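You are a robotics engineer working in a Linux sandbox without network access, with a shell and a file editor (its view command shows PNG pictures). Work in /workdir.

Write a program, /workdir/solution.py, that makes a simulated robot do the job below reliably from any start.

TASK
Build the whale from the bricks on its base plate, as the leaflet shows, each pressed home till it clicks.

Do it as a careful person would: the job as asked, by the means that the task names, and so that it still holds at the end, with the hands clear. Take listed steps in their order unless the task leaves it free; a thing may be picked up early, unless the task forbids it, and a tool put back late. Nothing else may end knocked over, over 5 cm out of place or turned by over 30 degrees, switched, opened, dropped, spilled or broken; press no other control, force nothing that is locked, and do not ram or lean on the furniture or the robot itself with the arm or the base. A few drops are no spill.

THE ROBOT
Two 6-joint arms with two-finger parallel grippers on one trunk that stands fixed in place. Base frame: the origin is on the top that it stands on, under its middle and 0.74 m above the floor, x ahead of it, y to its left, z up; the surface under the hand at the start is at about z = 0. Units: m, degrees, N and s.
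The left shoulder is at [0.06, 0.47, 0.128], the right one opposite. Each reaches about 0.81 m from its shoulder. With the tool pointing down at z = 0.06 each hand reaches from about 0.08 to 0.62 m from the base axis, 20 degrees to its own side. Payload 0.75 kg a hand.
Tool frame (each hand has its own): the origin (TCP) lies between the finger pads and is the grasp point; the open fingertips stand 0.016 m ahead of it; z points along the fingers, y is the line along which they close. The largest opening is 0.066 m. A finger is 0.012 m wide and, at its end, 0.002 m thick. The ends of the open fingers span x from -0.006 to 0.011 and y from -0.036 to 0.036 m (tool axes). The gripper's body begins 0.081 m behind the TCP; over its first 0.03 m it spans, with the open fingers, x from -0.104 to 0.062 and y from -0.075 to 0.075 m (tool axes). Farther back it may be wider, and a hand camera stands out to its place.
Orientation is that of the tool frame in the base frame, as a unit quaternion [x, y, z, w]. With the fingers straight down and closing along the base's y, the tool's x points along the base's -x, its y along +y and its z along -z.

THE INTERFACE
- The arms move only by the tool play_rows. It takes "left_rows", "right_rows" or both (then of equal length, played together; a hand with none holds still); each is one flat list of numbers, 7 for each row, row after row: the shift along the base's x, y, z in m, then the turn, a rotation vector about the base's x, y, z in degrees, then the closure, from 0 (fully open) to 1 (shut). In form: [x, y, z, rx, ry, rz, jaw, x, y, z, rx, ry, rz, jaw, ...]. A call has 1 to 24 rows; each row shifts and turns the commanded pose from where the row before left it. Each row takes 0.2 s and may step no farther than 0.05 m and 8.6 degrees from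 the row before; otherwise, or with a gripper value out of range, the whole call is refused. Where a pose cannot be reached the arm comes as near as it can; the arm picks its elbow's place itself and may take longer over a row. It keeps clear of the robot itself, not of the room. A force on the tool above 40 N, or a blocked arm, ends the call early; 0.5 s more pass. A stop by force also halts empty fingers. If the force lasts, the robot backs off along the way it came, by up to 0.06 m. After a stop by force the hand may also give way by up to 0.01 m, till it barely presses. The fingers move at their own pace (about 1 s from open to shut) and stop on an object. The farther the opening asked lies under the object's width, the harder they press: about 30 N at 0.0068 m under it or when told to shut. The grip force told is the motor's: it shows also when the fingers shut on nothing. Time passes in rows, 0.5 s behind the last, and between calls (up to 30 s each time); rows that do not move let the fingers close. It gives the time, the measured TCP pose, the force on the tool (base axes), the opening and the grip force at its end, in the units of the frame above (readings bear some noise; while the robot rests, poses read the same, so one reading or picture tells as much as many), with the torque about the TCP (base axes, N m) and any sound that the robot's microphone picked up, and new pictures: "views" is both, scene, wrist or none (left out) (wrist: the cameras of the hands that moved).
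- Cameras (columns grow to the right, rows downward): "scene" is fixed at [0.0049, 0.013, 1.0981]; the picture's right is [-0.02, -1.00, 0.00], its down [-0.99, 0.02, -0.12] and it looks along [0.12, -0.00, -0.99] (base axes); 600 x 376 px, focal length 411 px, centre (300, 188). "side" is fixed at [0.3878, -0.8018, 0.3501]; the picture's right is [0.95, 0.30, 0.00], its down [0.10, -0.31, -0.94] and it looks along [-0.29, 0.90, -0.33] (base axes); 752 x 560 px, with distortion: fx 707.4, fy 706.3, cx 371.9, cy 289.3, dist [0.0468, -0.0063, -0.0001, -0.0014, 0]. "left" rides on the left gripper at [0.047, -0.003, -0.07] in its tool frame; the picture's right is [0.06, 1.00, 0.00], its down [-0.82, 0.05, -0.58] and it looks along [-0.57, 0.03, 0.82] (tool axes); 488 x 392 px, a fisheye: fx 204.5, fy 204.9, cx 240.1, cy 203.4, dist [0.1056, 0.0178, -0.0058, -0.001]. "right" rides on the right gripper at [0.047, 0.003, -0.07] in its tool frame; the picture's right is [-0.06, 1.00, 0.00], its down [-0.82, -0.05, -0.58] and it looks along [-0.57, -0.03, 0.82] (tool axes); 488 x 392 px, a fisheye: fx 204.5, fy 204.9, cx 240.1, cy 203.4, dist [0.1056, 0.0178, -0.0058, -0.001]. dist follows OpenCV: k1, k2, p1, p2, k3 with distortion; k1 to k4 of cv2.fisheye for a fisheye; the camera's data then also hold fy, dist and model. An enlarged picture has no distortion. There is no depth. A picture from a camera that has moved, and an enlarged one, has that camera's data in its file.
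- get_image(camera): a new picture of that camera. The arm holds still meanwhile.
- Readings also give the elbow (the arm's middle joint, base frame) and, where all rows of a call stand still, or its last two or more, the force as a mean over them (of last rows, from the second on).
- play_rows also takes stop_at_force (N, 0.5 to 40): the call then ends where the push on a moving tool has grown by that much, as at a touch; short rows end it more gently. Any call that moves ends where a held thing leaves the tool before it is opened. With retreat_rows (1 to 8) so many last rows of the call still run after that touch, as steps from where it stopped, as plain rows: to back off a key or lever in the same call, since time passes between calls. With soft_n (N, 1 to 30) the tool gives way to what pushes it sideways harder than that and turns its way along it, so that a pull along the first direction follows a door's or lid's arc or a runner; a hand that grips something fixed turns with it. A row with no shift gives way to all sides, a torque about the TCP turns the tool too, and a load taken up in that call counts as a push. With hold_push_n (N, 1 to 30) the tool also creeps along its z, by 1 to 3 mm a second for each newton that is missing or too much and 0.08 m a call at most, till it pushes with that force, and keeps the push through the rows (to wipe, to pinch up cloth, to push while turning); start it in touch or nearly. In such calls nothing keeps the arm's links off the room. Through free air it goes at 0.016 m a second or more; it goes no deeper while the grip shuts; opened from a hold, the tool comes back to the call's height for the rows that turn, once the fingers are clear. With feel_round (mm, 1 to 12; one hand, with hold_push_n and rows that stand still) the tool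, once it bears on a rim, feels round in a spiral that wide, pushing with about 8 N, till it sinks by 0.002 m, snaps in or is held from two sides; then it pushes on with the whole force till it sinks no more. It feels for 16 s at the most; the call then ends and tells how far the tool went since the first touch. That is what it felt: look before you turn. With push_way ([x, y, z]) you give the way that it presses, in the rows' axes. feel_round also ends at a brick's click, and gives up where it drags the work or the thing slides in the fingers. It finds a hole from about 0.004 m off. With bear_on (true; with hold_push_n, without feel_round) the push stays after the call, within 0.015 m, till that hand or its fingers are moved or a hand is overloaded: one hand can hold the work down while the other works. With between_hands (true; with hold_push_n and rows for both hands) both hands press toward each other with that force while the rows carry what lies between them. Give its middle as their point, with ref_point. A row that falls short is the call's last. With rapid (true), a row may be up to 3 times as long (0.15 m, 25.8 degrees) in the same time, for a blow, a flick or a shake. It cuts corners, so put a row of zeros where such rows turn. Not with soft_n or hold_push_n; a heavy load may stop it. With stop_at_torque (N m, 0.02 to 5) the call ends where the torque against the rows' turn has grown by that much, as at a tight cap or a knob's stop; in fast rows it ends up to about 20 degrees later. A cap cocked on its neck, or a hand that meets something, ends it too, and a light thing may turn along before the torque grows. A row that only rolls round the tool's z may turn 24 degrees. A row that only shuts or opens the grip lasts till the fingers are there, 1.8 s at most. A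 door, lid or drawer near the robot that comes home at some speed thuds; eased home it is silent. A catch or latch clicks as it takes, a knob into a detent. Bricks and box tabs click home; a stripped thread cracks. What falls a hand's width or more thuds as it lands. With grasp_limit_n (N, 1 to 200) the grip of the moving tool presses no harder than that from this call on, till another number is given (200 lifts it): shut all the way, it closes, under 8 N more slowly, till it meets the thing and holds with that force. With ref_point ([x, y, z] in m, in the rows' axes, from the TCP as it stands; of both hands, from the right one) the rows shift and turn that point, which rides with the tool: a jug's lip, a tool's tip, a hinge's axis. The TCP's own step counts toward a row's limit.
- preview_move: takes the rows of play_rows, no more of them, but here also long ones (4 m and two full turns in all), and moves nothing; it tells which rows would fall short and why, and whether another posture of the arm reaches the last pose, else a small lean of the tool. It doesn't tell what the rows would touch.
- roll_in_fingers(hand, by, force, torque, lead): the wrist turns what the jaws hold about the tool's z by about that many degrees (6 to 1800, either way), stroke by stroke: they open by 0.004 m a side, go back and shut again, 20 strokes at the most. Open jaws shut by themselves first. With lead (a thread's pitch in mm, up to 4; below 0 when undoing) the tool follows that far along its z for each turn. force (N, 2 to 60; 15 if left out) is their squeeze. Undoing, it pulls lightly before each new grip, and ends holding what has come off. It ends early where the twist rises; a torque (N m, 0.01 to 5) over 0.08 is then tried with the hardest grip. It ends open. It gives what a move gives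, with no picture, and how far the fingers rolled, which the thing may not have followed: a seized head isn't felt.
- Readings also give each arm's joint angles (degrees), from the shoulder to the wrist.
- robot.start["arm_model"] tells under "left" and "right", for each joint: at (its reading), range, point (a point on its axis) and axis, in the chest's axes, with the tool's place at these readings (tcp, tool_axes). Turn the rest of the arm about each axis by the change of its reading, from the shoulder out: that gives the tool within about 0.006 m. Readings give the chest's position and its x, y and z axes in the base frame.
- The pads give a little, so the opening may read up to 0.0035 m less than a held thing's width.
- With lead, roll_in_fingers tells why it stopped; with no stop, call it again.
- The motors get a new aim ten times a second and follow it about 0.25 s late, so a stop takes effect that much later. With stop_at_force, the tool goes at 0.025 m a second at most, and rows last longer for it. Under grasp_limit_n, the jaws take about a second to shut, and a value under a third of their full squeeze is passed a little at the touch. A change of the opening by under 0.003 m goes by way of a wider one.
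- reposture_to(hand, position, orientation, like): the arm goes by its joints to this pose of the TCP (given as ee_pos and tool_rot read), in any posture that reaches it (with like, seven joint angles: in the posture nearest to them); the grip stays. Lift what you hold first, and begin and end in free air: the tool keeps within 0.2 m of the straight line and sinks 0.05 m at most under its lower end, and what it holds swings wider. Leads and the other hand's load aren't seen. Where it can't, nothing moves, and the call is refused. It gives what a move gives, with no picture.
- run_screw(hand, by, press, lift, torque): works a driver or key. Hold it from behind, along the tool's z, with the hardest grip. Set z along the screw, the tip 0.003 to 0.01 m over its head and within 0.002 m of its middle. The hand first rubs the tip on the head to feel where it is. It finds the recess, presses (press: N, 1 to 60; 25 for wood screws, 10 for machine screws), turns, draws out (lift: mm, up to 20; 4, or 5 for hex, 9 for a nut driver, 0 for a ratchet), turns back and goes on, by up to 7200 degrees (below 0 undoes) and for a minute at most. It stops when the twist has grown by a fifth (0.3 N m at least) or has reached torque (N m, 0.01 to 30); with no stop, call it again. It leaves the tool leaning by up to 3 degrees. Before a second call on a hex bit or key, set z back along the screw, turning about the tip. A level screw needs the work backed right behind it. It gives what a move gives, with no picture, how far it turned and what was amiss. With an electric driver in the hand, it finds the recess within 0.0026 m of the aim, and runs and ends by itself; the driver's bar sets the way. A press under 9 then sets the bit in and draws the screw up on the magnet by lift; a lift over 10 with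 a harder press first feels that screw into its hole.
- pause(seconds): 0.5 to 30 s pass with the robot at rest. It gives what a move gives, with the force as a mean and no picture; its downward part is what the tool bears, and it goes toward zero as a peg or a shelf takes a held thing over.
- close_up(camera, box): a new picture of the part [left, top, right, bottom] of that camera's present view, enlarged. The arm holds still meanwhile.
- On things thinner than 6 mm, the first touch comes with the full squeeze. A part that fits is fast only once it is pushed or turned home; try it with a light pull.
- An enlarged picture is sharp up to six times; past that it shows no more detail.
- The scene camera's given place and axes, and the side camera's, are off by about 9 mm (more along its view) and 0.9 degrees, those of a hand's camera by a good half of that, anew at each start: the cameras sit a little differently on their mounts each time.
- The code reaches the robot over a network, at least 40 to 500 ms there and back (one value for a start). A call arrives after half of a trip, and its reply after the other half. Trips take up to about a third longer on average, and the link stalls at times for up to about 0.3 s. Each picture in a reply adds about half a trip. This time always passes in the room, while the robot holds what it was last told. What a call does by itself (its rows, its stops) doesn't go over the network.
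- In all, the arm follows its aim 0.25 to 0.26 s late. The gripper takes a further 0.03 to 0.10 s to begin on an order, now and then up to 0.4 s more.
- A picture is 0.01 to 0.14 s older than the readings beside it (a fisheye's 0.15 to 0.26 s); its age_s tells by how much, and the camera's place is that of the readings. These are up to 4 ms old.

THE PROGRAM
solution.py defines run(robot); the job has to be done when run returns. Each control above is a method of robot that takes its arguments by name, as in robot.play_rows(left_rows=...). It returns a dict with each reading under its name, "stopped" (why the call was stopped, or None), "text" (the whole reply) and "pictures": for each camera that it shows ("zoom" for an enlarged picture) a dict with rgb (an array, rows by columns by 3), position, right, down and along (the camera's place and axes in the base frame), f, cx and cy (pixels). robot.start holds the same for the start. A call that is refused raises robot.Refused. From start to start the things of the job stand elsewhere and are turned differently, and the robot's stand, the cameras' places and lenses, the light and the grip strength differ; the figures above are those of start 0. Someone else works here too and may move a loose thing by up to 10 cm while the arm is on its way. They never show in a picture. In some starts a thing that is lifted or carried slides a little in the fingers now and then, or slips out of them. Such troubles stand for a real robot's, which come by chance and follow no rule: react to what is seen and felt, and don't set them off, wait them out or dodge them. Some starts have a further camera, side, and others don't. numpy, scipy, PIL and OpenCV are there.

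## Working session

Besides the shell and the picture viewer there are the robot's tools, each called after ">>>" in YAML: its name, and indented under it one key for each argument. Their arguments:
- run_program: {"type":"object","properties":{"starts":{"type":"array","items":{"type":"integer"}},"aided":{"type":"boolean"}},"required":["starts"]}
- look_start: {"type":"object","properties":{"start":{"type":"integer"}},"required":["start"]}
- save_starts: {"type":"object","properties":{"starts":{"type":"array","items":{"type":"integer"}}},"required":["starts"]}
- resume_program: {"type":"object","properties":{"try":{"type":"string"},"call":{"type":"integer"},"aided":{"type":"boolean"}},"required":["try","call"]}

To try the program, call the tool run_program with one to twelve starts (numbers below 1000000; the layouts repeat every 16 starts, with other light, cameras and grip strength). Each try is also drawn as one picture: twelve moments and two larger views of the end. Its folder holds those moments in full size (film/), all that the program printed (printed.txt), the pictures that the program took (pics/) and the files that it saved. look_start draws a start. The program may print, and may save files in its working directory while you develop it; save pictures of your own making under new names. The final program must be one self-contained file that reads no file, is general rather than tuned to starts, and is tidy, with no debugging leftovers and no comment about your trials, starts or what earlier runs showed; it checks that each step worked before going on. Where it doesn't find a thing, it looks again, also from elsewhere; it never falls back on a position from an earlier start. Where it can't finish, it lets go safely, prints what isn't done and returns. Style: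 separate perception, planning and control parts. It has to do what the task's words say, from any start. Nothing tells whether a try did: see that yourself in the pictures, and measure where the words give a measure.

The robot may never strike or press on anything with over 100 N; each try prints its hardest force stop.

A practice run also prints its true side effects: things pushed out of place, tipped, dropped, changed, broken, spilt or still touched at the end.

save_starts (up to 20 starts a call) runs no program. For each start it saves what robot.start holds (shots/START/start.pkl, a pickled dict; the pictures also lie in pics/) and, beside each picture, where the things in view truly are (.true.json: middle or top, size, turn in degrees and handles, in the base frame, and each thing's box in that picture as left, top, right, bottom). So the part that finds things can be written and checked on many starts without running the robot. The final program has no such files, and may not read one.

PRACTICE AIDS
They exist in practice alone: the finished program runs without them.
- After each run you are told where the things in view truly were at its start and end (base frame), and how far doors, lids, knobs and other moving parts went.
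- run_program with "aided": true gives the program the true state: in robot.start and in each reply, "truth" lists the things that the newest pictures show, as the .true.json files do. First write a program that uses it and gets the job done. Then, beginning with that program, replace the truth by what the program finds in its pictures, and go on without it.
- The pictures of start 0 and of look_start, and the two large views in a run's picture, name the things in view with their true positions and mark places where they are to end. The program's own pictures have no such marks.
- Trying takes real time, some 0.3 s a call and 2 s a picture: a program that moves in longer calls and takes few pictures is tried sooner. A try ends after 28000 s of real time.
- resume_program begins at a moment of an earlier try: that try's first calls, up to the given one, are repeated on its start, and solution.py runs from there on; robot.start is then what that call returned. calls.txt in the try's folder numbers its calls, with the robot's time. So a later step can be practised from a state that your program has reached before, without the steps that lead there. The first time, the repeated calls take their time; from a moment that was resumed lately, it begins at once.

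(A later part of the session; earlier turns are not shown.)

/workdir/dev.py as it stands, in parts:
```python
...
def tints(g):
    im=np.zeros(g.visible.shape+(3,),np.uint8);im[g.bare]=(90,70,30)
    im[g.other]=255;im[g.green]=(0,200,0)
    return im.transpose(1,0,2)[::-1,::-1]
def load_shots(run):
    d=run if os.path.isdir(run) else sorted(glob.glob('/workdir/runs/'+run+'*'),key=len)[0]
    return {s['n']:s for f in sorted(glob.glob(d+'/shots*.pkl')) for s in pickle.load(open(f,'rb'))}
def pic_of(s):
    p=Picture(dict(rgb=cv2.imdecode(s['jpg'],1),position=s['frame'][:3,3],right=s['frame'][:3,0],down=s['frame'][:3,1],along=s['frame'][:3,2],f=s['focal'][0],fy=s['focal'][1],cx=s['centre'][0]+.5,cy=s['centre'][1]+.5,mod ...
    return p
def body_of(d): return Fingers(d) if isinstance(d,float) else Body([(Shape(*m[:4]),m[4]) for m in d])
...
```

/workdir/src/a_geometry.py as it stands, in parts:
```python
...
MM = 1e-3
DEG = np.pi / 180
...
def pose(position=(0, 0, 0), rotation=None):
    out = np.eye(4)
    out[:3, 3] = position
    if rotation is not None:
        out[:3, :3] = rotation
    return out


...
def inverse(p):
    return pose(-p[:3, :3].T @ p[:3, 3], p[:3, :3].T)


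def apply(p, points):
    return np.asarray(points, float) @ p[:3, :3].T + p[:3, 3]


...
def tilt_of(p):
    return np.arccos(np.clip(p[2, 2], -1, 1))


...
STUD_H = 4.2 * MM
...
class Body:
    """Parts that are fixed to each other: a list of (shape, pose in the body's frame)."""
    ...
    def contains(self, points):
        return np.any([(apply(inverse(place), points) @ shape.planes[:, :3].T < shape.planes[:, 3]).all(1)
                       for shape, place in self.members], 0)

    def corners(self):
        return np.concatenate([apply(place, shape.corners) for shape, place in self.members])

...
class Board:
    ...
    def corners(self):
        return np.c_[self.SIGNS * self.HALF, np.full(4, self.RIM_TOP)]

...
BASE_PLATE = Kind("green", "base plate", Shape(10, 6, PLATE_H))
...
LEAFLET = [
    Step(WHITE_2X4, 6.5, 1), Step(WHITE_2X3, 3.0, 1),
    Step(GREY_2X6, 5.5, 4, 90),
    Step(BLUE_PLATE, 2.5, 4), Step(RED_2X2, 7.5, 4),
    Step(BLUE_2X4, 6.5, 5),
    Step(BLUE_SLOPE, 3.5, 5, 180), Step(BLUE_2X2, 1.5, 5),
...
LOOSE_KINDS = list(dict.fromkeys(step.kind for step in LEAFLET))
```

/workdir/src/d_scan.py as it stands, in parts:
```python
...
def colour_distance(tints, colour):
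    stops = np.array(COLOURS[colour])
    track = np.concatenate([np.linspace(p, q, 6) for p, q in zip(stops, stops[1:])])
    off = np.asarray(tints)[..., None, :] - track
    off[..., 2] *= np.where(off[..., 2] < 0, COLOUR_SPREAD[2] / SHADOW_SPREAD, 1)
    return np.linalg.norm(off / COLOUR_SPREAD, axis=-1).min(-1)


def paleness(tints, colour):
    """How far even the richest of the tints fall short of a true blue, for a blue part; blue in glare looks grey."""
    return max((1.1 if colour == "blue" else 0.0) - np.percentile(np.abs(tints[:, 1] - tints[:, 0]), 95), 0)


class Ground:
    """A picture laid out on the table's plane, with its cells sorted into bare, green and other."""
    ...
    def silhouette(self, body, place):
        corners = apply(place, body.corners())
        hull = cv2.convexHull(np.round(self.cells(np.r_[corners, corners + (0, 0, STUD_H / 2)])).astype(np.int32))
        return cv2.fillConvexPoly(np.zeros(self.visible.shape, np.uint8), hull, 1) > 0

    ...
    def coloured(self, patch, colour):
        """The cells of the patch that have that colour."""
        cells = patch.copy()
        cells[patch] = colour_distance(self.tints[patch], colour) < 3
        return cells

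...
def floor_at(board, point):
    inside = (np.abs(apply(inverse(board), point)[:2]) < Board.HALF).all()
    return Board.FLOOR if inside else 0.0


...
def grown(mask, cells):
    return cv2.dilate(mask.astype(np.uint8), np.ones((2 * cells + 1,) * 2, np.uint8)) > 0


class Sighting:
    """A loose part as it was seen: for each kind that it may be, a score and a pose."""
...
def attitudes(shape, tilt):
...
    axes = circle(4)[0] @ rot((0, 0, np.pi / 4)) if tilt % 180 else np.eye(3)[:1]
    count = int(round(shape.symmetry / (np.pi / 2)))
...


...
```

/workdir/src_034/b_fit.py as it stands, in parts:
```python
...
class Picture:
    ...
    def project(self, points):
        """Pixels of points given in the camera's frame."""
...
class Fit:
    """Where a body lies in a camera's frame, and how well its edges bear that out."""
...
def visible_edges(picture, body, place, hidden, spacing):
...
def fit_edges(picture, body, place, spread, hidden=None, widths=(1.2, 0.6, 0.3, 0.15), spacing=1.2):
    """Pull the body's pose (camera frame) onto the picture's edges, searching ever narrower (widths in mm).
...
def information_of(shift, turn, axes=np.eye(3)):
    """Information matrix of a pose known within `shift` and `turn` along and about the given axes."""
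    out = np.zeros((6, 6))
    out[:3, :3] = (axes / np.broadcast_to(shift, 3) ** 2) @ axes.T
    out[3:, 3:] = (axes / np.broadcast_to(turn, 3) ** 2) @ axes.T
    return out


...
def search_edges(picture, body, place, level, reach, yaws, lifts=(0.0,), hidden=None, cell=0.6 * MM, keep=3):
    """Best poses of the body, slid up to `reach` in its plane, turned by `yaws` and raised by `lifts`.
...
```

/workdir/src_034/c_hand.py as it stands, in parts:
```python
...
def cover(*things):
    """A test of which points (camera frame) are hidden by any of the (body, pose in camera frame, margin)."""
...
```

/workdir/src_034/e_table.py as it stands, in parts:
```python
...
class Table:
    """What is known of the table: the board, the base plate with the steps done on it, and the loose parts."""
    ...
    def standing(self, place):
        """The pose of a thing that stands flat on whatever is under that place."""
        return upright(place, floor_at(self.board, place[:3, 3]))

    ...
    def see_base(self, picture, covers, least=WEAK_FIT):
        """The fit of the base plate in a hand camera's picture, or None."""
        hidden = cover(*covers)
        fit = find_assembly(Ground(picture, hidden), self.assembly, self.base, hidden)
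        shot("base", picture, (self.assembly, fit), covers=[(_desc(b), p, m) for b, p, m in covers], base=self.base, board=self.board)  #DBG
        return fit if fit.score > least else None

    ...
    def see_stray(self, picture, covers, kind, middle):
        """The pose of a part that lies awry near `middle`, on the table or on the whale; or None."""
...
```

View /workdir/v/l.png

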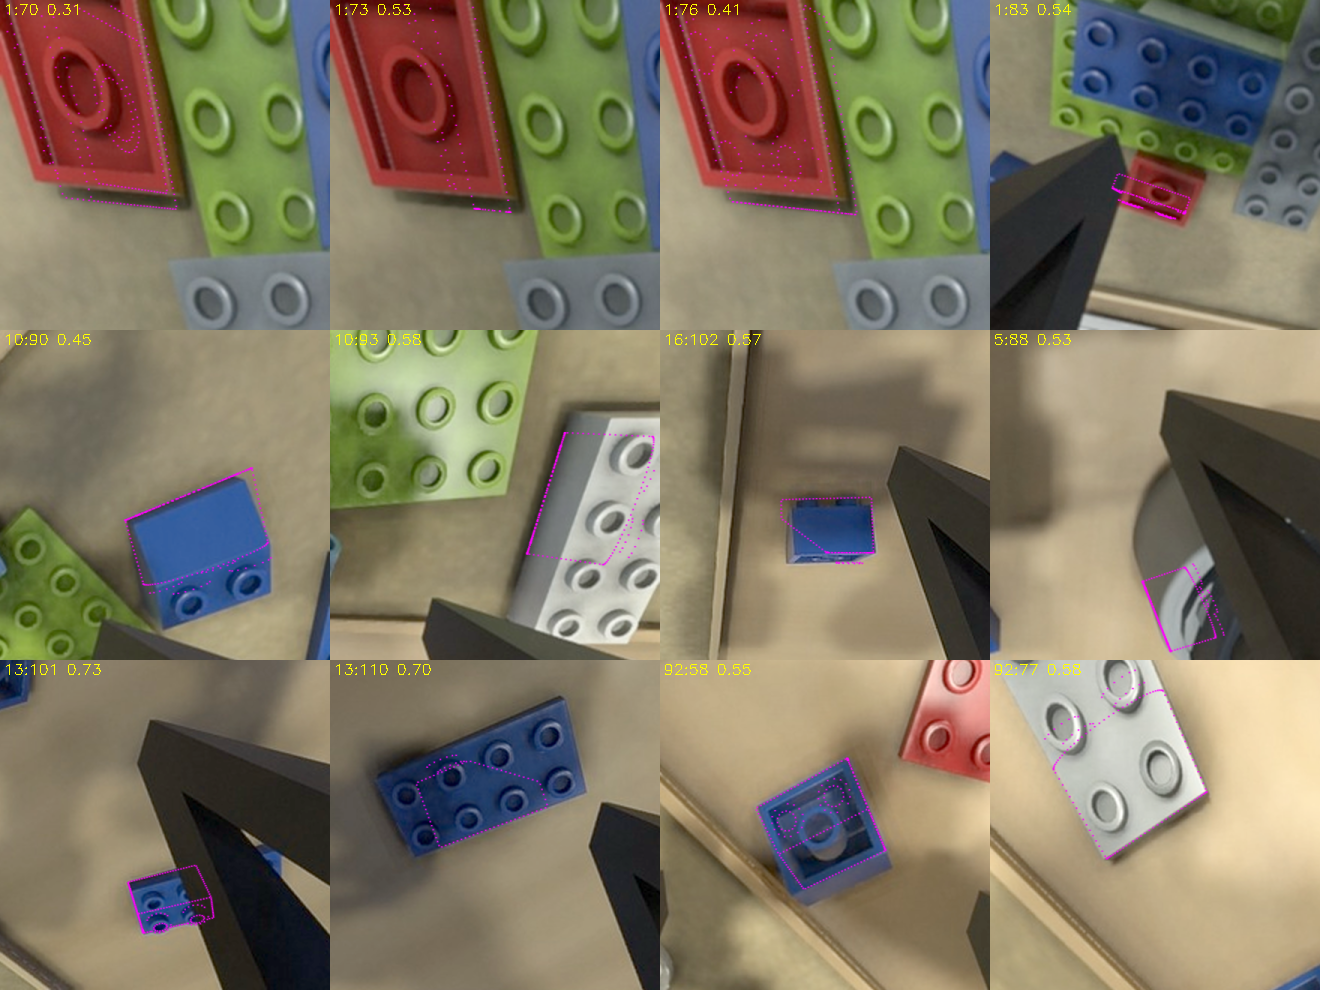

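```bash
cd /workdir && sed -n '/^class Ground/,/^class Board/p' src/d_scan.py; sed -n '/^def search_edges/,$p' src/b_fit.py;  sed -n '/^def colour_distance/,/^class /p' src/d_scan.py
```

```text
class Ground:
    """A picture laid out on the table's plane, with its cells sorted into bare, green and other."""

    CELL = 1.25 * MM

    def __init__(self, picture, hidden=None, area=WORK_AREA):
        self.picture, self.eye = picture, picture.frame[:3, 3]
        x, y = (np.arange(low, high, self.CELL) for low, high in np.transpose(area))
        self.points = np.dstack([*np.meshgrid(x, y), np.full((len(y), len(x)), GROUND_LEVEL)])
        seen = apply(inverse(picture.frame), self.points)
        pixels = picture.project(seen)
        self.visible = picture.contains(pixels) & (seen[..., 2] > 0)
        if hidden is not None:
            coarse = self.visible[::3, ::3].copy()
            coarse[coarse] = ~hidden(seen[::3, ::3][coarse])
            self.visible &= np.repeat(np.repeat(coarse, 3, 0), 3, 1)[:len(y), :len(x)]
        tone = np.log(cv2.GaussianBlur(sample(picture.rgb, pixels).astype(np.float32), (0, 0), 1.0) + 6)
        tints = np.dstack([tone[..., 0] - tone[..., 1], tone[..., 2] - tone[..., 1], tone.mean(2)])
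        tan = self.visible & (np.abs(tints[..., 0] - 0.22) < 0.25) & (np.abs(tints[..., 1] + 0.42) < 0.28)
        self.tints = tints - (np.median(tints[tan], 0) if tan.any() else (0.13, -0.3, 4.7))
        red, blue, light = np.moveaxis(self.tints, 2, 0)
        self.green = self.visible & (red < -0.17) & (blue < -0.1)
        cool = blue - 0.5 * red
        shadows = self.visible & ~self.green & (light < -0.25) & (cool < 0.3)
        if shadows.sum() > 300:
            cool = cool + np.clip(np.median(cool[shadows] / -light[shadows]), 0, 0.3) * np.clip(light, -0.8, 0)
        self.close = close = self.eye[2] < 0.6
        on_foot = np.linalg.norm(self.points[..., None, :2] - ARM_FEET, axis=3).min(2) < FOOT_RADIUS
        neutral = (cool > (0.18 if close else 0.15)) & ~on_foot
        self.other = self.visible & ((neutral & (light > (-1.7 if close else -0.7)))
                                     | (blue - red > 0.95) | ((red > 0.2) & (blue > 0.08)))
        self.glare = (light > 0.15) & (cool > -0.5)
        self.bare = self.visible & ~self.other & ~neutral & (light > (-1.7 if close else -1.2))

    def around(self, patch, margin=40):
        """The piece of the ground round a patch, and the patch in it."""
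        x, y, width, height = cv2.boundingRect(patch.astype(np.uint8))
        window = np.s_[max(y - margin, 0):y + height + margin, max(x - margin, 0):x + width + margin]
        piece = copy.copy(self)
        for name in ("points", "visible", "tints", "green", "other", "glare", "bare"):
            setattr(piece, name, getattr(self, name)[window])
        return piece, patch[window]

    def cells(self, points):
        """Where points (base frame) appear on the plane, as columns and rows."""
        rays = points - self.eye
        flat = self.eye[:2] + rays[..., :2] * (GROUND_LEVEL - self.eye[2]) / rays[..., 2:]
        return (flat - self.points[0, 0, :2]) / self.CELL

    def at(self, mask, points):
        """The mask's value where each point appears; False outside the piece of ground."""
        columns, rows = np.round(self.cells(points)).astype(int).T
        inside = (columns >= 0) & (columns < mask.shape[1]) & (rows >= 0) & (rows < mask.shape[0])
        return inside & mask[rows * inside, columns * inside]

    def shows_bare(self, point):
        """Whether the picture shows that nothing lies at that point."""
        column, row = np.round(self.cells(point)).astype(int)
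        window = self.bare[max(row - 6, 0):max(row + 7, 0), max(column - 6, 0):max(column + 7, 0)]
        return window.sum() > 0.9 * 13 ** 2

    def shows_all(self, patch):
        return self.visible[grown(patch, 3)].mean() > 0.97

    def silhouette(self, body, place):
        corners = apply(place, body.corners())
        hull = cv2.convexHull(np.round(self.cells(np.r_[corners, corners + (0, 0, STUD_H / 2)])).astype(np.int32))
        return cv2.fillConvexPoly(np.zeros(self.visible.shape, np.uint8), hull, 1) > 0

    def patches(self, mask):
        """The connected pieces of a mask, without specks and threads."""
        mask = (mask & self.visible).astype(np.uint8)
        mask = cv2.morphologyEx(mask, cv2.MORPH_CLOSE, np.ones((3, 3), np.uint8))
        mask = cv2.morphologyEx(mask, cv2.MORPH_OPEN, np.ones((7, 7), np.uint8))
        count, labels, stats, _ = cv2.connectedComponentsWithStats(mask)
        return [labels == k for k in range(1, count) if stats[k, cv2.CC_STAT_AREA] * self.CELL ** 2 > LEAST_PATCH]

    def coloured(self, patch, colour):
        """The cells of the patch that have that colour."""
        cells = patch.copy()
        cells[patch] = colour_distance(self.tints[patch], colour) < 3
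        return cells

    def middle(self, patch, height):
        """The point at that height which is seen in the middle of the patch."""
        ray = self.points[patch].mean(0) - self.eye
        return self.eye + ray * (height - self.eye[2]) / ray[2]


def fit_standing(picture, body, place, level, reach, yaws, hidden=None, cell=0.8 * MM):
    """Best fit of a body that stands upright near `place` (base frame). The fit's pose is in the camera's frame."""
    start = inverse(picture.frame) @ place
    firm, loose = (information_of((10 * MM, 10 * MM, height), (tilt, tilt, 10 * DEG), start[:3, :3])
                   for height, tilt in ((0.5 * MM, 0.1 * DEG), (3 * MM, 1.0 * DEG)))
    rough = max((fit_edges(picture, body, found, firm, hidden, widths=(1.0, 0.5))
                 for _, found in search_edges(picture, body, start, level, reach, yaws, hidden=hidden, cell=cell)),
                key=lambda fit: fit.score)
    return fit_edges(picture, body, rough.pose, loose, hidden, widths=(0.5, 0.3, 0.15))


def fit_near(picture, kind, guesses, hidden, steady=False):
    """Fit a part that should be at the first of the poses (camera frame); if it isn't, search round each in turn.

    Of a part that is not likely to have moved (`steady`), a fit has to match the better the farther off it lies.
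    """
    def merit(fit):
        off = difference(fit.pose, guesses[0])
        surprise = np.linalg.norm(off[:3]) / (80 * MM) + np.linalg.norm(off[3:]) / (170 * DEG)
        return fit.score - steady * min(surprise, 0.15)

    spread, tight = information_of(8 * MM, 5 * DEG), information_of(0.5 * MM, 0.8 * DEG)
    fits = [fit_edges(picture, kind.body, guesses[0], spread, hidden)]
    if steady:
        fits.append(fit_edges(picture, kind.body, guesses[0], tight, hidden, widths=(0.6, 0.3, 0.15)))
    for guess in guesses:
        if max(fit.score for fit in fits) < (0.6 if guess is guesses[0] else 0.52):
            found = search_edges(picture, kind.body, guess, kind.shape.height, 12 * MM, np.arange(-9, 10, 3) * DEG,
                                 (-4 * MM, 0, 4 * MM), hidden)
            fits += [fit_edges(picture, kind.body, place, spread, hidden) for _, place in found]
    return max(fits, key=merit)


def overhead_picture(robot, zoom=4):
    """The scene camera's picture, with the work area put together from enlarged tiles."""
    data = dict(robot.get_image(camera="scene")["pictures"]["scene"])
    whole = Picture(data)
    mosaic = cv2.resize(whole.rgb, None, fx=zoom, fy=zoom, interpolation=cv2.INTER_CUBIC)
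    area = np.array([(x, y, 0) for x in np.arange(-0.06, 0.53, 0.02) for y in np.arange(-0.52, 0.6, 0.02)])
    pixels = whole.project(apply(inverse(whole.frame), area))
    size = whole.size // zoom
    for corner in np.unique(pixels[whole.contains(pixels)] // size, axis=0).astype(int) * size:
        box = np.r_[corner, np.minimum(corner + size, whole.size)]
        tile = robot.close_up(camera="scene", box=box.tolist())["pictures"]["zoom"]["rgb"]
        piece = mosaic[box[1] * zoom:box[3] * zoom, box[0] * zoom:box[2] * zoom]
        tile = cv2.resize(tile, piece.shape[1::-1])
        piece[:] = np.clip(tile * (piece.mean((0, 1)) / np.maximum(tile.mean((0, 1)), 1)), 0, 255)
    data.update({key: data[key] * zoom for key in ("f", "fy", "cx", "cy") if key in data}, rgb=mosaic)
    return Picture(data)


def find_board(picture):
    """The board's pose, with its y pointing away from the robot, and the score of the match."""
    place = flat_pose(*WORK_AREA.mean(0), 0, -np.pi / 2)
    for cell, reach, turn, step in ((4 * MM, 0.2, 30, 1.0), (1.2 * MM, 0.012, 1.2, 0.2)):
        score, found = search_edges(picture, Board(), inverse(picture.frame) @ place, Board.RIM_TOP, reach,
                                    np.arange(-turn, turn + step / 2, step) * DEG, cell=cell, keep=1)[0]
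        place = picture.frame @ found
    return place, score


def floor_at(board, point):
    inside = (np.abs(apply(inverse(board), point)[:2]) < Board.HALF).all()
    return Board.FLOOR if inside else 0.0


def behind(board, point):
    """Whether the point lies beyond the board, where the leaflet stands."""
    along, across, _ = apply(inverse(board), point)
    return across > Board.HALF[1] + 10 * MM and abs(along) < 0.28


def fit_rim(picture, board, hidden):
    """The board's pose, shifted onto the pieces of its rim that a hand camera shows."""
    place = inverse(picture.frame) @ board
    points, tangents, _ = visible_edges(picture, Board(), place, hidden, 2 * MM)
    near = np.linalg.norm(apply(place, points), axis=1) < 0.22
    offsets, shift = np.arange(-16, 16.1, 0.5) * MM, np.zeros(3)
    for axis in (0, 1):
        across = near & (np.abs(tangents[:, axis]) < 0.5)
        if across.sum() < 60:
            continue
        seen = apply(place, points[across] + offsets[:, None, None] * np.eye(3)[axis])
        pixels = picture.project(seen)
        normals = unit(picture.project(seen + 1e-4 * place[:3, 1 - axis]) - pixels) @ [[0, 1], [-1, 0]]
        gx, gy = (sample(g.mean(2), pixels) for g in picture.gradients(2.0))
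        nx, ny = normals[..., 0], normals[..., 1]
        strength = np.abs(gx * nx + gy * ny) - np.abs(gx * ny - gy * nx)
        scores = (np.sqrt(np.clip(strength, 0, 0.1) / 0.1) * picture.contains(pixels)).mean(1)
        if scores.max() > 0.45:
            shift[axis] = offsets[scores.argmax()]
    return board @ pose(shift)


def green_match(ground, body, place):
    """How well the green in the picture agrees with what would show of the base plate at that place (0 to 1)."""
    base, *parts = (ground.silhouette(single(shape), place @ seat) for shape, seat in body.members)
    expected = base & ~np.any(parts, 0) & ground.visible & (ground.green | ~ground.glare)
    return (expected & ground.green).sum() / max((expected | ground.green).sum(), 1)


def fit_to_green(ground, body, place, hidden):
    """Fit the grid of green studs near `place`, then choose the stud at which outline and colour agree best."""
    picture, back = ground.picture, inverse(ground.picture.frame)
    ground = ground.around(np.linalg.norm((ground.points - place[:3, 3])[..., :2], axis=2) < 0.17, 0)[0]
    green = grown(ground.green, 4)

    def not_green(points):
        return ~ground.at(green, apply(picture.frame, points))

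    def match(at):
        return green_match(ground, body, picture.frame @ at)

    def apart(one, other):
        return np.linalg.norm(difference(one, other)[:3]) > PITCH / 2

    start = back @ place
    spread = information_of(5 * MM, np.array([1, 1, 2] if ground.close else [0.3, 0.3, 2]) * DEG, start[:3, :3])
    grids = search_edges(picture, BASE_PLATE.body, start, PLATE_H + STUD_H / 2, 9 * MM, np.arange(-6, 7, 1.5) * DEG,
                         (-3 * MM, 0, 3 * MM), not_green, MM, keep=3)
    steps = [pose((i * PITCH, j * PITCH, 0)) for i in range(-4, 5) for j in range(-3, 4)]
    best = max(steps, key=lambda step: match(grids[0][1] @ step))
    short_steps = [step for step in steps if np.abs(step[:3, 3]).max() < 1.5 * PITCH]
    starts = [start] + [max((grid @ best @ step for step in short_steps), key=match) for _, grid in grids]
    fits = [fit_edges(picture, body, at, spread, hidden, widths=(1.5, 0.7, 0.3), spacing=1.8) for at in starts]
    grid = max(fits, key=lambda fit: fit.score).pose
    if ground.close and max(fit.score for fit in fits) < 0.55:
        tilted = [grid @ pose(rotation=rot(4 * DEG * axis)) for axis in circle(6)[0]]
        fits += [fit_edges(picture, body, at, spread, hidden, widths=(1.5, 0.7, 0.3), spacing=1.8) for at in tilted]
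        grid = max(fits, key=lambda fit: fit.score).pose
    starts = sorted((grid @ step for step in steps), key=match)[-2:]
    fits += [fit_edges(picture, body, at, spread, hidden, widths=(0.7, 0.3), spacing=1.8) for at in starts]
    merits = np.array([fit.score + 0.1 * fit.kind_scores[0] + 2 * match(fit.pose) - 0.03 * apart(fit.pose, start)
                       for fit in fits])
    best = fits[merits.argmax()]
    best.rivalled = any(apart(fit.pose, best.pose) and merit > merits.max() - 0.08 for fit, merit in zip(fits, merits))
    best.score -= max(0.7 - match(best.pose), 0)
    return best


def find_assembly(ground, body, last, hidden=None):
    """Look for the base plate where it was last, and then wherever the picture is green."""
    best = Fit(np.eye(4)) if last is None else fit_to_green(ground, body, last, hidden)
    heading = 0.0 if last is None else yaw_of(last)
    green = cv2.morphologyEx(ground.green.astype(np.uint8), cv2.MORPH_CLOSE, np.ones((41, 41), np.uint8))
    for patch in sorted(ground.patches(green > 0), key=np.sum)[:-3:-1]:
        if best.score < FAIR_FIT and patch.sum() * ground.CELL ** 2 > np.prod(BASE_PLATE.shape.half):
            middle, sides, angle = cv2.minAreaRect(ground.points[patch][:, :2].astype(np.float32))
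            yaw = (angle + 90 * (sides[0] < sides[1])) * DEG
            for turn in (0, np.pi / 2):
                place = flat_pose(*middle, Board.FLOOR, heading + wrap(yaw + turn - heading, np.pi))
                best = max(best, fit_to_green(ground, body, place, hidden), key=lambda fit: fit.score)
    return best


def grown(mask, cells):
    return cv2.dilate(mask.astype(np.uint8), np.ones((2 * cells + 1,) * 2, np.uint8)) > 0


class Sighting:
    """A loose part as it was seen: for each kind that it may be, a score and a pose."""

    SURE, CLEAR = 1.1, 1.45

    def __init__(self, middle, tint, guesses):
        self.tint, self.guesses = tint, guesses
        self.kind = max(guesses, key=lambda kind: guesses[kind][0], default=None)
        self.score, self.pose = guesses[self.kind] if guesses else (0.0, pose(middle))
        self.known = self.score > self.SURE
        self.whole, self.inspected = True, False

    def distance(self, point):
        return np.linalg.norm(self.pose[:2, 3] - point[:2])

    def doubt(self, kind):
        """How unlikely it is that this is a part of the given kind."""
        if self.inspected:
            return 0.0 if self.known and self.kind is kind else np.inf
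        if self.known and self.whole:
            return self.score - self.guesses.get(kind, (0.0,))[0]
        return 0.15 + 0.1 * colour_distance(self.tint, kind.colour)


def try_kind(ground, patch, kind, place, reach, board, hidden):
    """Fit one kind of part to a patch. The score sums how well edges, silhouette, studs, colour and height agree."""
    shape = kind.shape
    yaws = np.arange(0, shape.symmetry - 1e-3, min(12 * DEG, 3.5 * MM / shape.half[0]))
    cell = (0.9 if ground.close else 1.2) * MM
    fit = fit_standing(ground.picture, kind.body, place, shape.height, reach, yaws, hidden, cell)
    place = ground.picture.frame @ fit.pose
    outline = ground.silhouette(kind.body, place) & ground.visible
    both = outline & patch
    if not both.any():
        return 0.0, place
    overlap = 0.7 * both.sum() / patch.sum() + 0.3 - 1.5 * (outline & ~grown(patch, 1)).sum() / outline.sum()
    studs = 0.08 * len(shape.studs) * (fit.kind_scores[1] - 0.35)
    tints = ground.tints[both]
    richness = tints[:, 1] - tints[:, 0] if "blue" in kind.colour else np.ones(len(tints))
    off_colour = colour_distance(np.median(tints[richness >= np.percentile(richness, 60)], 0), kind.colour)
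    off_height = (place[2, 3] - floor_at(board, place[:3, 3])) / (2 * MM + 0.02 * np.linalg.norm(fit.pose[:3, 3]))
    doubts = 0.03 * min(off_colour, 4) ** 2 + paleness(tints, kind.colour) + 0.08 * min(abs(off_height), 3) ** 2
    return fit.score + overlap + studs - doubts, place


def identify(ground, patch, board, hidden):
    """Try the kinds that are as large as the patch; if none fits well, smaller ones, for parts may touch."""
    floor = floor_at(board, ground.middle(patch, GROUND_LEVEL))
    coloured = {colour: ground.coloured(patch, colour) for colour in COLOURS}
    rounds = ((0.62, 1.45, True), (1.15, 6, False)) if ground.shows_all(patch) else ((0.4, 6, False),)
    guesses = {}

    def place_in(cells, shape):
        return pose(np.r_[ground.middle(cells, floor + 0.6 * shape.height)[:2], floor])

    for least, most, alone in rounds:
        for kind in LOOSE_KINDS:
            size = max(ground.silhouette(kind.body, place_in(patch, kind.shape)).sum(), 1)
            if least <= patch.sum() / size < most and coloured[kind.colour].sum() > 0.4 * min(least, 1) * size:
                cells, reach = (patch, 8 * MM) if alone else (coloured[kind.colour], 35 * MM)
                guess = try_kind(ground, patch, kind, place_in(cells, kind.shape), reach, board, hidden)
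                guesses[kind] = max(guess, guesses.get(kind, guess), key=lambda item: item[0])
        if any(score > Sighting.CLEAR for score, _ in guesses.values()):
            break
    sighting = Sighting(ground.middle(patch, GROUND_LEVEL), np.median(ground.tints[patch], 0), guesses)
    if sighting.known:
        patch = patch & grown(ground.silhouette(sighting.kind.body, sighting.pose), 13)
    sighting.whole = ground.shows_all(patch)
    return sighting


def find_parts(ground, board, hidden=None, wanted=lambda point, whole: True):
    """Sightings of the loose parts in the picture; a patch that fits no kind counts only if it lies by itself."""
    sightings = []
    patches = [ground.around(patch) for patch in ground.patches(ground.other)]
    while patches:
        piece, patch = patches.pop()
        middle = piece.middle(patch, GROUND_LEVEL)
        border = grown(patch, 6) & ~grown(patch, 2) & piece.visible
        apart = piece.bare[border].sum() / max(border.sum(), 1)
        area = patch.sum() * piece.CELL ** 2
        if area > 0.009 or behind(board, middle) or apart < 0.55 or not wanted(middle, piece.shows_all(patch)):
            continue
        sighting = identify(piece, patch, board, hidden)
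        if sighting.known:
            taken = grown(piece.silhouette(sighting.kind.body, sighting.pose), 4)
            patches += [(piece, rest) for rest in piece.patches(patch & ~taken)]
        if sighting.known or (apart > 0.9 and area < 0.005 and sighting.whole):
            sightings.append(sighting)
    return sightings


def spots_of(ground, kind, floor):
    """Where the middle of a fallen part may be: in each patch of its colour, or all along a patch that is too large."""
    footprint, spots = 4 * np.prod(kind.shape.half), []
    for patch in ground.patches(ground.other):
        cells = ground.coloured(patch, kind.colour)
        area, own = patch.sum() * ground.CELL ** 2, cells.sum() * ground.CELL ** 2
        if area < 0.009 and own > 0.3 * min(area, footprint):
            pieces = [cells]
            if own > 1.8 * footprint:
                points = ground.points[cells] - ground.points[cells].mean(0)
                along = ground.points @ np.linalg.eigh(points.T @ points)[1][:, -1]
                pieces += [cells & (along < np.percentile(along[cells], 40)),
                           cells & (along > np.percentile(along[cells], 60))]
            spots += [ground.middle(piece, floor + height) for piece in pieces for height in (8 * MM, 20 * MM)]
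    return spots


def attitudes(shape, tilt):
    """The distinct ways in which a part can be tipped by so many degrees, as poses about its middle."""
    axes = circle(4)[0] @ rot((0, 0, np.pi / 4)) if tilt % 180 else np.eye(3)[:1]
    count = int(round(shape.symmetry / (np.pi / 2)))
    return [pose(rotation=rot(tilt * DEG * axis)) @ pose((0, 0, -shape.height / 2)) for axis in axes[:count]]


def find_stray(ground, kind, middles, covers, whale, board):
    """The fit of a part that has fallen and lies anyhow, with its middle near one of the given points.

    `whale` is the body and pose of what is built: the part can't lie inside it, nor where it is to be seen.
    """
    picture, shape = ground.picture, kind.shape
    covered, hidden = cover(*covers), cover(*covers, (*whale, 1.0 * MM))
    core = 0.5 * (shape.corners + shape.corners.mean(0)) * (1, 1, 0) + (0, 0, shape.height / 2)

    def doubts(fit):
        """What speaks against a fit: bare ground or a wrong colour in it, the whale showing through, an odd lie."""
        place = picture.frame @ fit.pose
        patch = ground.silhouette(kind.body, place) & ground.visible
        whole = len(visible_edges(picture, kind.body, fit.pose, None, 1.2 * MM)[0])
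        framed = picture.contains(picture.project(apply(fit.pose, shape.corners))).mean() > 0.7
        inside = whale[0].contains(apply(inverse(whale[1]) @ fit.pose, core)).any()
        sunk = apply(place, core)[:, 2].mean() - shape.height / 2 < floor_at(board, place[:3, 3]) - 9 * MM
        if fit.count < max(0.55 * whole, 60) or not patch.any() or not framed or inside or sunk:
            return 1.0
        under = cover((kind.body, fit.pose, -1.5 * MM))
        shown = fit_edges(picture, *whale, information_of(0.2 * MM, 0.1 * DEG),
                          lambda points: covered(points) | ~under(points), widths=(0.3,))
        off_colour = colour_distance(np.median(ground.tints[patch], 0), kind.colour)
        DOUBTS.append((round(fit.score, 2), round(shown.score, 2), shown.count, round(off_colour, 1)))  #DBG
        return (0.5 * max(0.7 - ground.other[patch].mean(), 0) + 0.1 * max(off_colour - 3, 0)
                + paleness(ground.tints[patch], kind.colour) + np.clip(0.2 * (0.85 - place[2, 2]), 0, 0.1)
                + max(shown.score - 0.35, 0) * min(shown.count / 60, 1.5))

    step, spread, best = min(12 * DEG, 4 * MM / shape.half[0]), information_of(8 * MM, 10 * DEG), Fit(np.eye(4))
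    for tilts in ((0, 180), (20,), (40, 90), (140, 160), (65, 115)):
        starts = []
        for tilt, middle in itertools.product(tilts, middles):
            yaws = np.arange(0, (2 * np.pi if tilt % 180 else shape.symmetry) - 1e-3, step)
            for attitude in attitudes(shape, tilt):
                body = Body([(shape, attitude)])
                found = search_edges(picture, body, inverse(picture.frame) @ pose(middle),
                                     0.7 * body.corners()[:, 2].max(), 15 * MM, yaws, cell=1.1 * MM, keep=2)
                starts += [(score, place @ attitude) for score, place in found]
        for _, start in sorted(starts, key=lambda item: -item[0])[:30]:
            fit = fit_edges(picture, kind.body, start, spread, hidden, widths=(1.5, 1.0, 0.6, 0.3))
            if fit.score > best.score:
                fit.score -= doubts(fit)
                best = max(best, fit, key=lambda item: item.score)
        STRAYS.append((tilts, round(float(best.score), 2), best.count))  #DBG
        if best.score > 0.53:
            break
    return best
DOUBTS = []  #DBG
STRAYS = []  #DBG
def search_edges(picture, body, place, level, reach, yaws, lifts=(0.0,), hidden=None, cell=0.6 * MM, keep=3):
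    """Best poses of the body, slid up to `reach` in its plane, turned by `yaws` and raised by `lifts`.

    The picture is laid out on the plane `level` above the body's foot and matched with the body's edges.
    """
    eye = inverse(place)[:3, 3]
    radius = 1.1 * np.linalg.norm(body.corners()[:, :2], axis=1).max() + 8 * MM
    inner, slide = int(radius / cell), int(reach / cell)
    axis = np.arange(-inner - slide, inner + slide + 1) * cell
    ground = apply(place, np.dstack([*np.meshgrid(axis, axis), np.full((len(axis),) * 2, level)]))
    pixels = picture.project(ground)
    scale = picture.focal[0] / np.linalg.norm(place[:3, 3]) * cell
    source = cv2.GaussianBlur(picture.rgb, (0, 0), 0.35 * scale) if scale > 1.5 else picture.rgb
    field = direction_field(sample(source, pixels))
    valid = picture.contains(pixels)
    if hidden is not None:
        coarse = ground[::3, ::3]
        covered = hidden(coarse.reshape(-1, 3)).reshape(coarse.shape[:2])
        valid &= ~np.repeat(np.repeat(covered, 3, 0), 3, 1)[:len(axis), :len(axis)]
    field = cv2.GaussianBlur(field * valid[..., None], (0, 0), 0.7)
    found = []
    for yaw in yaws:
        turn = flat_pose(0, 0, 0, yaw)
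        points, tangents, _ = body.edges(apply(inverse(turn), eye), 1.5 * cell)
        for lift in lifts:
            nearer = unit(eye) * lift
            a, b = (apply(turn, p) + nearer - eye for p in (points, points + 1e-4 * tangents))
            a, b = (eye[:2] + v[:, :2] * (level - eye[2]) / v[:, 2:] for v in (a, b))
            t = unit(b - a)
            index = np.clip(np.round(a / cell).astype(int) + inner, 0, 2 * inner)
            template = np.zeros((2 * inner + 1, 2 * inner + 1, 2), np.float32)
            np.add.at(template, (index[:, 1], index[:, 0]),
                      np.c_[t[:, 1] ** 2 - t[:, 0] ** 2, -2 * t[:, 0] * t[:, 1]] / len(a))
            scores = cv2.matchTemplate(field, template, cv2.TM_CCORR)
            for _ in range(min(keep, 2)):
                _, score, _, at = cv2.minMaxLoc(scores)
                shift = np.r_[(np.array(at) - slide) * cell, 0] * (1 - nearer[2] / (eye[2] - level))
                found.append((score, place @ pose(shift + nearer) @ turn))
                cv2.circle(scores, at, int(4 * MM / cell), -1.0, -1)
    found.sort(key=lambda item: -item[0])
    return found[:keep]
def colour_distance(tints, colour):
    stops = np.array(COLOURS[colour])
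    track = np.concatenate([np.linspace(p, q, 6) for p, q in zip(stops, stops[1:])])
    off = np.asarray(tints)[..., None, :] - track
    off[..., 2] *= np.where(off[..., 2] < 0, COLOUR_SPREAD[2] / SHADOW_SPREAD, 1)
    return np.linalg.norm(off / COLOUR_SPREAD, axis=-1).min(-1)


def paleness(tints, colour):
    """How far even the richest of the tints fall short of a true blue, for a blue part; blue in glare looks grey."""
    return max((1.1 if colour == "blue" else 0.0) - np.percentile(np.abs(tints[:, 1] - tints[:, 0]), 95), 0)


class Ground:
```

```bash
cd /workdir && cat > t59.py <<'EOF'
from dev import *
import dev,sys
KINDS={k.name:k for k in LOOSE_KINDS};OUT=[];CUR=[]
def fs(ground, kind, middles, covers, whale, board):
    picture, shape = ground.picture, kind.shape
    hidden = cover(*covers, (*whale, 1.0 * MM))
    step, spread = min(12 * DEG, 4 * MM / shape.half[0]), information_of(8 * MM, 10 * DEG);fits=[]
    for g,tilts in enumerate(((0, 180), (20,), (40, 90), (140, 160), (65, 115))):
        starts = []
        for tilt, middle in itertools.product(tilts, middles):
            yaws = np.arange(0, (2 * np.pi if tilt % 180 else shape.symmetry) - 1e-3, step)
            for attitude in attitudes(shape, tilt):
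                body = Body([(shape, attitude)])
                found = search_edges(picture, body, inverse(picture.frame) @ pose(middle), 0.7 * body.corners()[:, 2].max(), 15 * MM, yaws, cell=1.1 * MM, keep=2)
                starts += [(score, place @ attitude) for score, place in found]
        for _, start in sorted(starts, key=lambda item: -item[0])[:30]:
            fit = fit_edges(picture, kind.body, start, spread, hidden, widths=(1.5, 1.0, 0.6, 0.3))
            if fit.score>.4: fits.append((g,fit.pose,fit.score,fit.count,fit.kind_scores))
    CUR.append(dict(fits=fits,covers=[(_desc(b),p,m) for b,p,m in covers],whale=(_desc(whale[0]),whale[1]),board=board,middles=middles))
    return Fit(np.eye(4))
_desc=dev._desc
dev.find_stray=fs;dev.shot=lambda *a,**k:None
for run in sys.argv[2:]:
    for n,s in load_shots(run).items():
        it=[i for i in s['items'] if i[0]=='stray']
        if not it: continue
        e=s['extra'];p=pic_of(s);tb=Table();tb.base=e['base'];tb.board=e['board']
        L=open('runs/%s/log.txt'%run).read().split('\n')
        i=[k for k,l in enumerate(L) if ' #%d '%n in l][0]
        w=[l for l in L[:i] if '==== STEP' in l][-1].split(None,4)
        j=[k for k in range(i,len(L)) if ' stray 0' in L[k]][0]
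        nxt=[l for l in L[j+1:] if ' take 0' in l or ' stray 0' in l or 'SETBACK' in l][:1]
        took=float(nxt[0].split()[2]) if nxt and ' take 0' in nxt[0] and it[0][3]>.42 else -1
        tb.built=LEAFLET[:int(w[3])];kind=KINDS[w[4]]
        covers=[(body_of(b),T,m) for b,T,m in e['covers']]
        for t,b,T,sc in s['items']:
            if t=='scan' and sc>Sighting.CLEAR: covers.append((body_of(b),T,3*MM))
        if 'middle' in e: mid=e['middle']
        else:
            f=tb.see_base(p,covers,.3)
            if f is None: continue
            tb.base=tb.standing(p.frame@f.pose);mid=tb.base[:3,3]
        tb.see_stray(p,covers,kind,mid)
        OUT.append(dict(CUR[-1],run=run,n=n,kind=kind.name,old=it[0][2],oldscore=it[0][3],took=took,mid=mid,shot=s));pickle.dump(OUT,open('v/%s.pkl'%sys.argv[1],'wb'))
        print(run,n,flush=True)
print('done')
EOF
export OMP_NUM_THREADS=1; (python3 t59.py c 031_start1 031_start10 031_start14 031_start16 031_start2 031_start22 031_start3 > v/a.txt 2>&1 & python3 t59.py d 031_start13 031_start92 031_start4 031_start5 031_start91 > v/b.txt 2>&1; wait); tail -n 3 v/a.txt v/b.txt
```

```text
Still running in the background as job /tmp/bash_jobs.1000/ec74e2450714 (pid 3165).
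```

```bash
cd /workdir && cat > t60.py <<'EOF'
from dev import *
import sys
KINDS={k.name:k for k in LOOSE_KINDS};OUT=[]
for o in pickle.load(open('v/%s.pkl'%sys.argv[1],'rb')):
    picture=pic_of(o['shot']);kind=KINDS[o['kind']];shape=kind.shape;board=o['board']
    covers=[(body_of(b),T,m) for b,T,m in o['covers']];whale=(body_of(o['whale'][0]),o['whale'][1]);covered=cover(*covers)
    ground=Ground(picture,covered,[o['mid'][:2]-.16,o['mid'][:2]+.16])
    core = 0.5 * (shape.corners + shape.corners.mean(0)) * (1, 1, 0) + (0, 0, shape.height / 2)
    F=[];seen=[]
    for g,T,sc,count,ks in sorted(o['fits'],key=lambda f:-f[2]):
        place=picture.frame@T;c=apply(place,(0,0,shape.height/2))
        if any(np.linalg.norm(c-c2)<.003 and place[:3,2]@z2>.99 and g>=g2 for c2,z2,g2 in seen): continue
        seen.append((c,place[:3,2],g))
        full=ground.silhouette(kind.body, place);patch = full & ground.visible
        whole = len(visible_edges(picture, kind.body, T, None, 1.2 * MM)[0])
        framed = picture.contains(picture.project(apply(T, shape.corners))).mean() > 0.7
        inside = whale[0].contains(apply(inverse(whale[1]) @ T, core)).any()
        sunk = apply(place, core)[:, 2].mean() - shape.height / 2 < floor_at(board, place[:3, 3]) - 9 * MM
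        if count < max(0.55 * whole, 60) or not patch.any() or not framed or inside or sunk: continue
        under = cover((kind.body, T, -1.5 * MM))
        shown = fit_edges(picture, *whale, information_of(0.2 * MM, 0.1 * DEG), lambda points: covered(points) | ~under(points), widths=(0.3,))
        med=np.median(ground.tints[patch], 0);off = colour_distance(med, kind.colour)
        d=(0.5 * max(0.7 - ground.other[patch].mean(), 0) + 0.1 * max(off - 3, 0)+ paleness(ground.tints[patch], kind.colour)+ max(shown.score - 0.35, 0) * min(shown.count / 60, 1.5))
        if sc-d<.36: continue
        low=apply(place,np.r_[shape.corners,np.c_[shape.studs,np.full(len(shape.studs),shape.height+STUD_H)]])[:,2].min()-floor_at(board,c)
        ring=grown(full,4)&~grown(full,2)
        like=ground.other&(np.linalg.norm((ground.tints-med)/(.25,.25,.9),axis=2)<1)
        F.append(dict(g=g,T=T,place=place,c=c,sc=sc,d=d,ks=ks,count=count,vis=count/whole,off=off,low=low/MM,tilt=tilt_of(place)/DEG,spill=(like&ring).sum()/max((ring&ground.visible).sum(),1),spill2=(ground.coloured(ring&ground.other,kind.colour)).sum()/max((ring&ground.visible).sum(),1),onbase=(np.abs(apply(inverse(picture.frame@whale[1]),c)[:2])<BASE_PLATE.shape.half).all()))
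        if len(F)>25: break
    o['F']=F;del o['fits'];OUT.append(o)
pickle.dump(OUT,open('v/%s2.pkl'%sys.argv[1],'wb'))
EOF
wc -l v/a.txt v/b.txt
```

```text
  53 v/a.txt
  69 v/b.txt
 122 total
```

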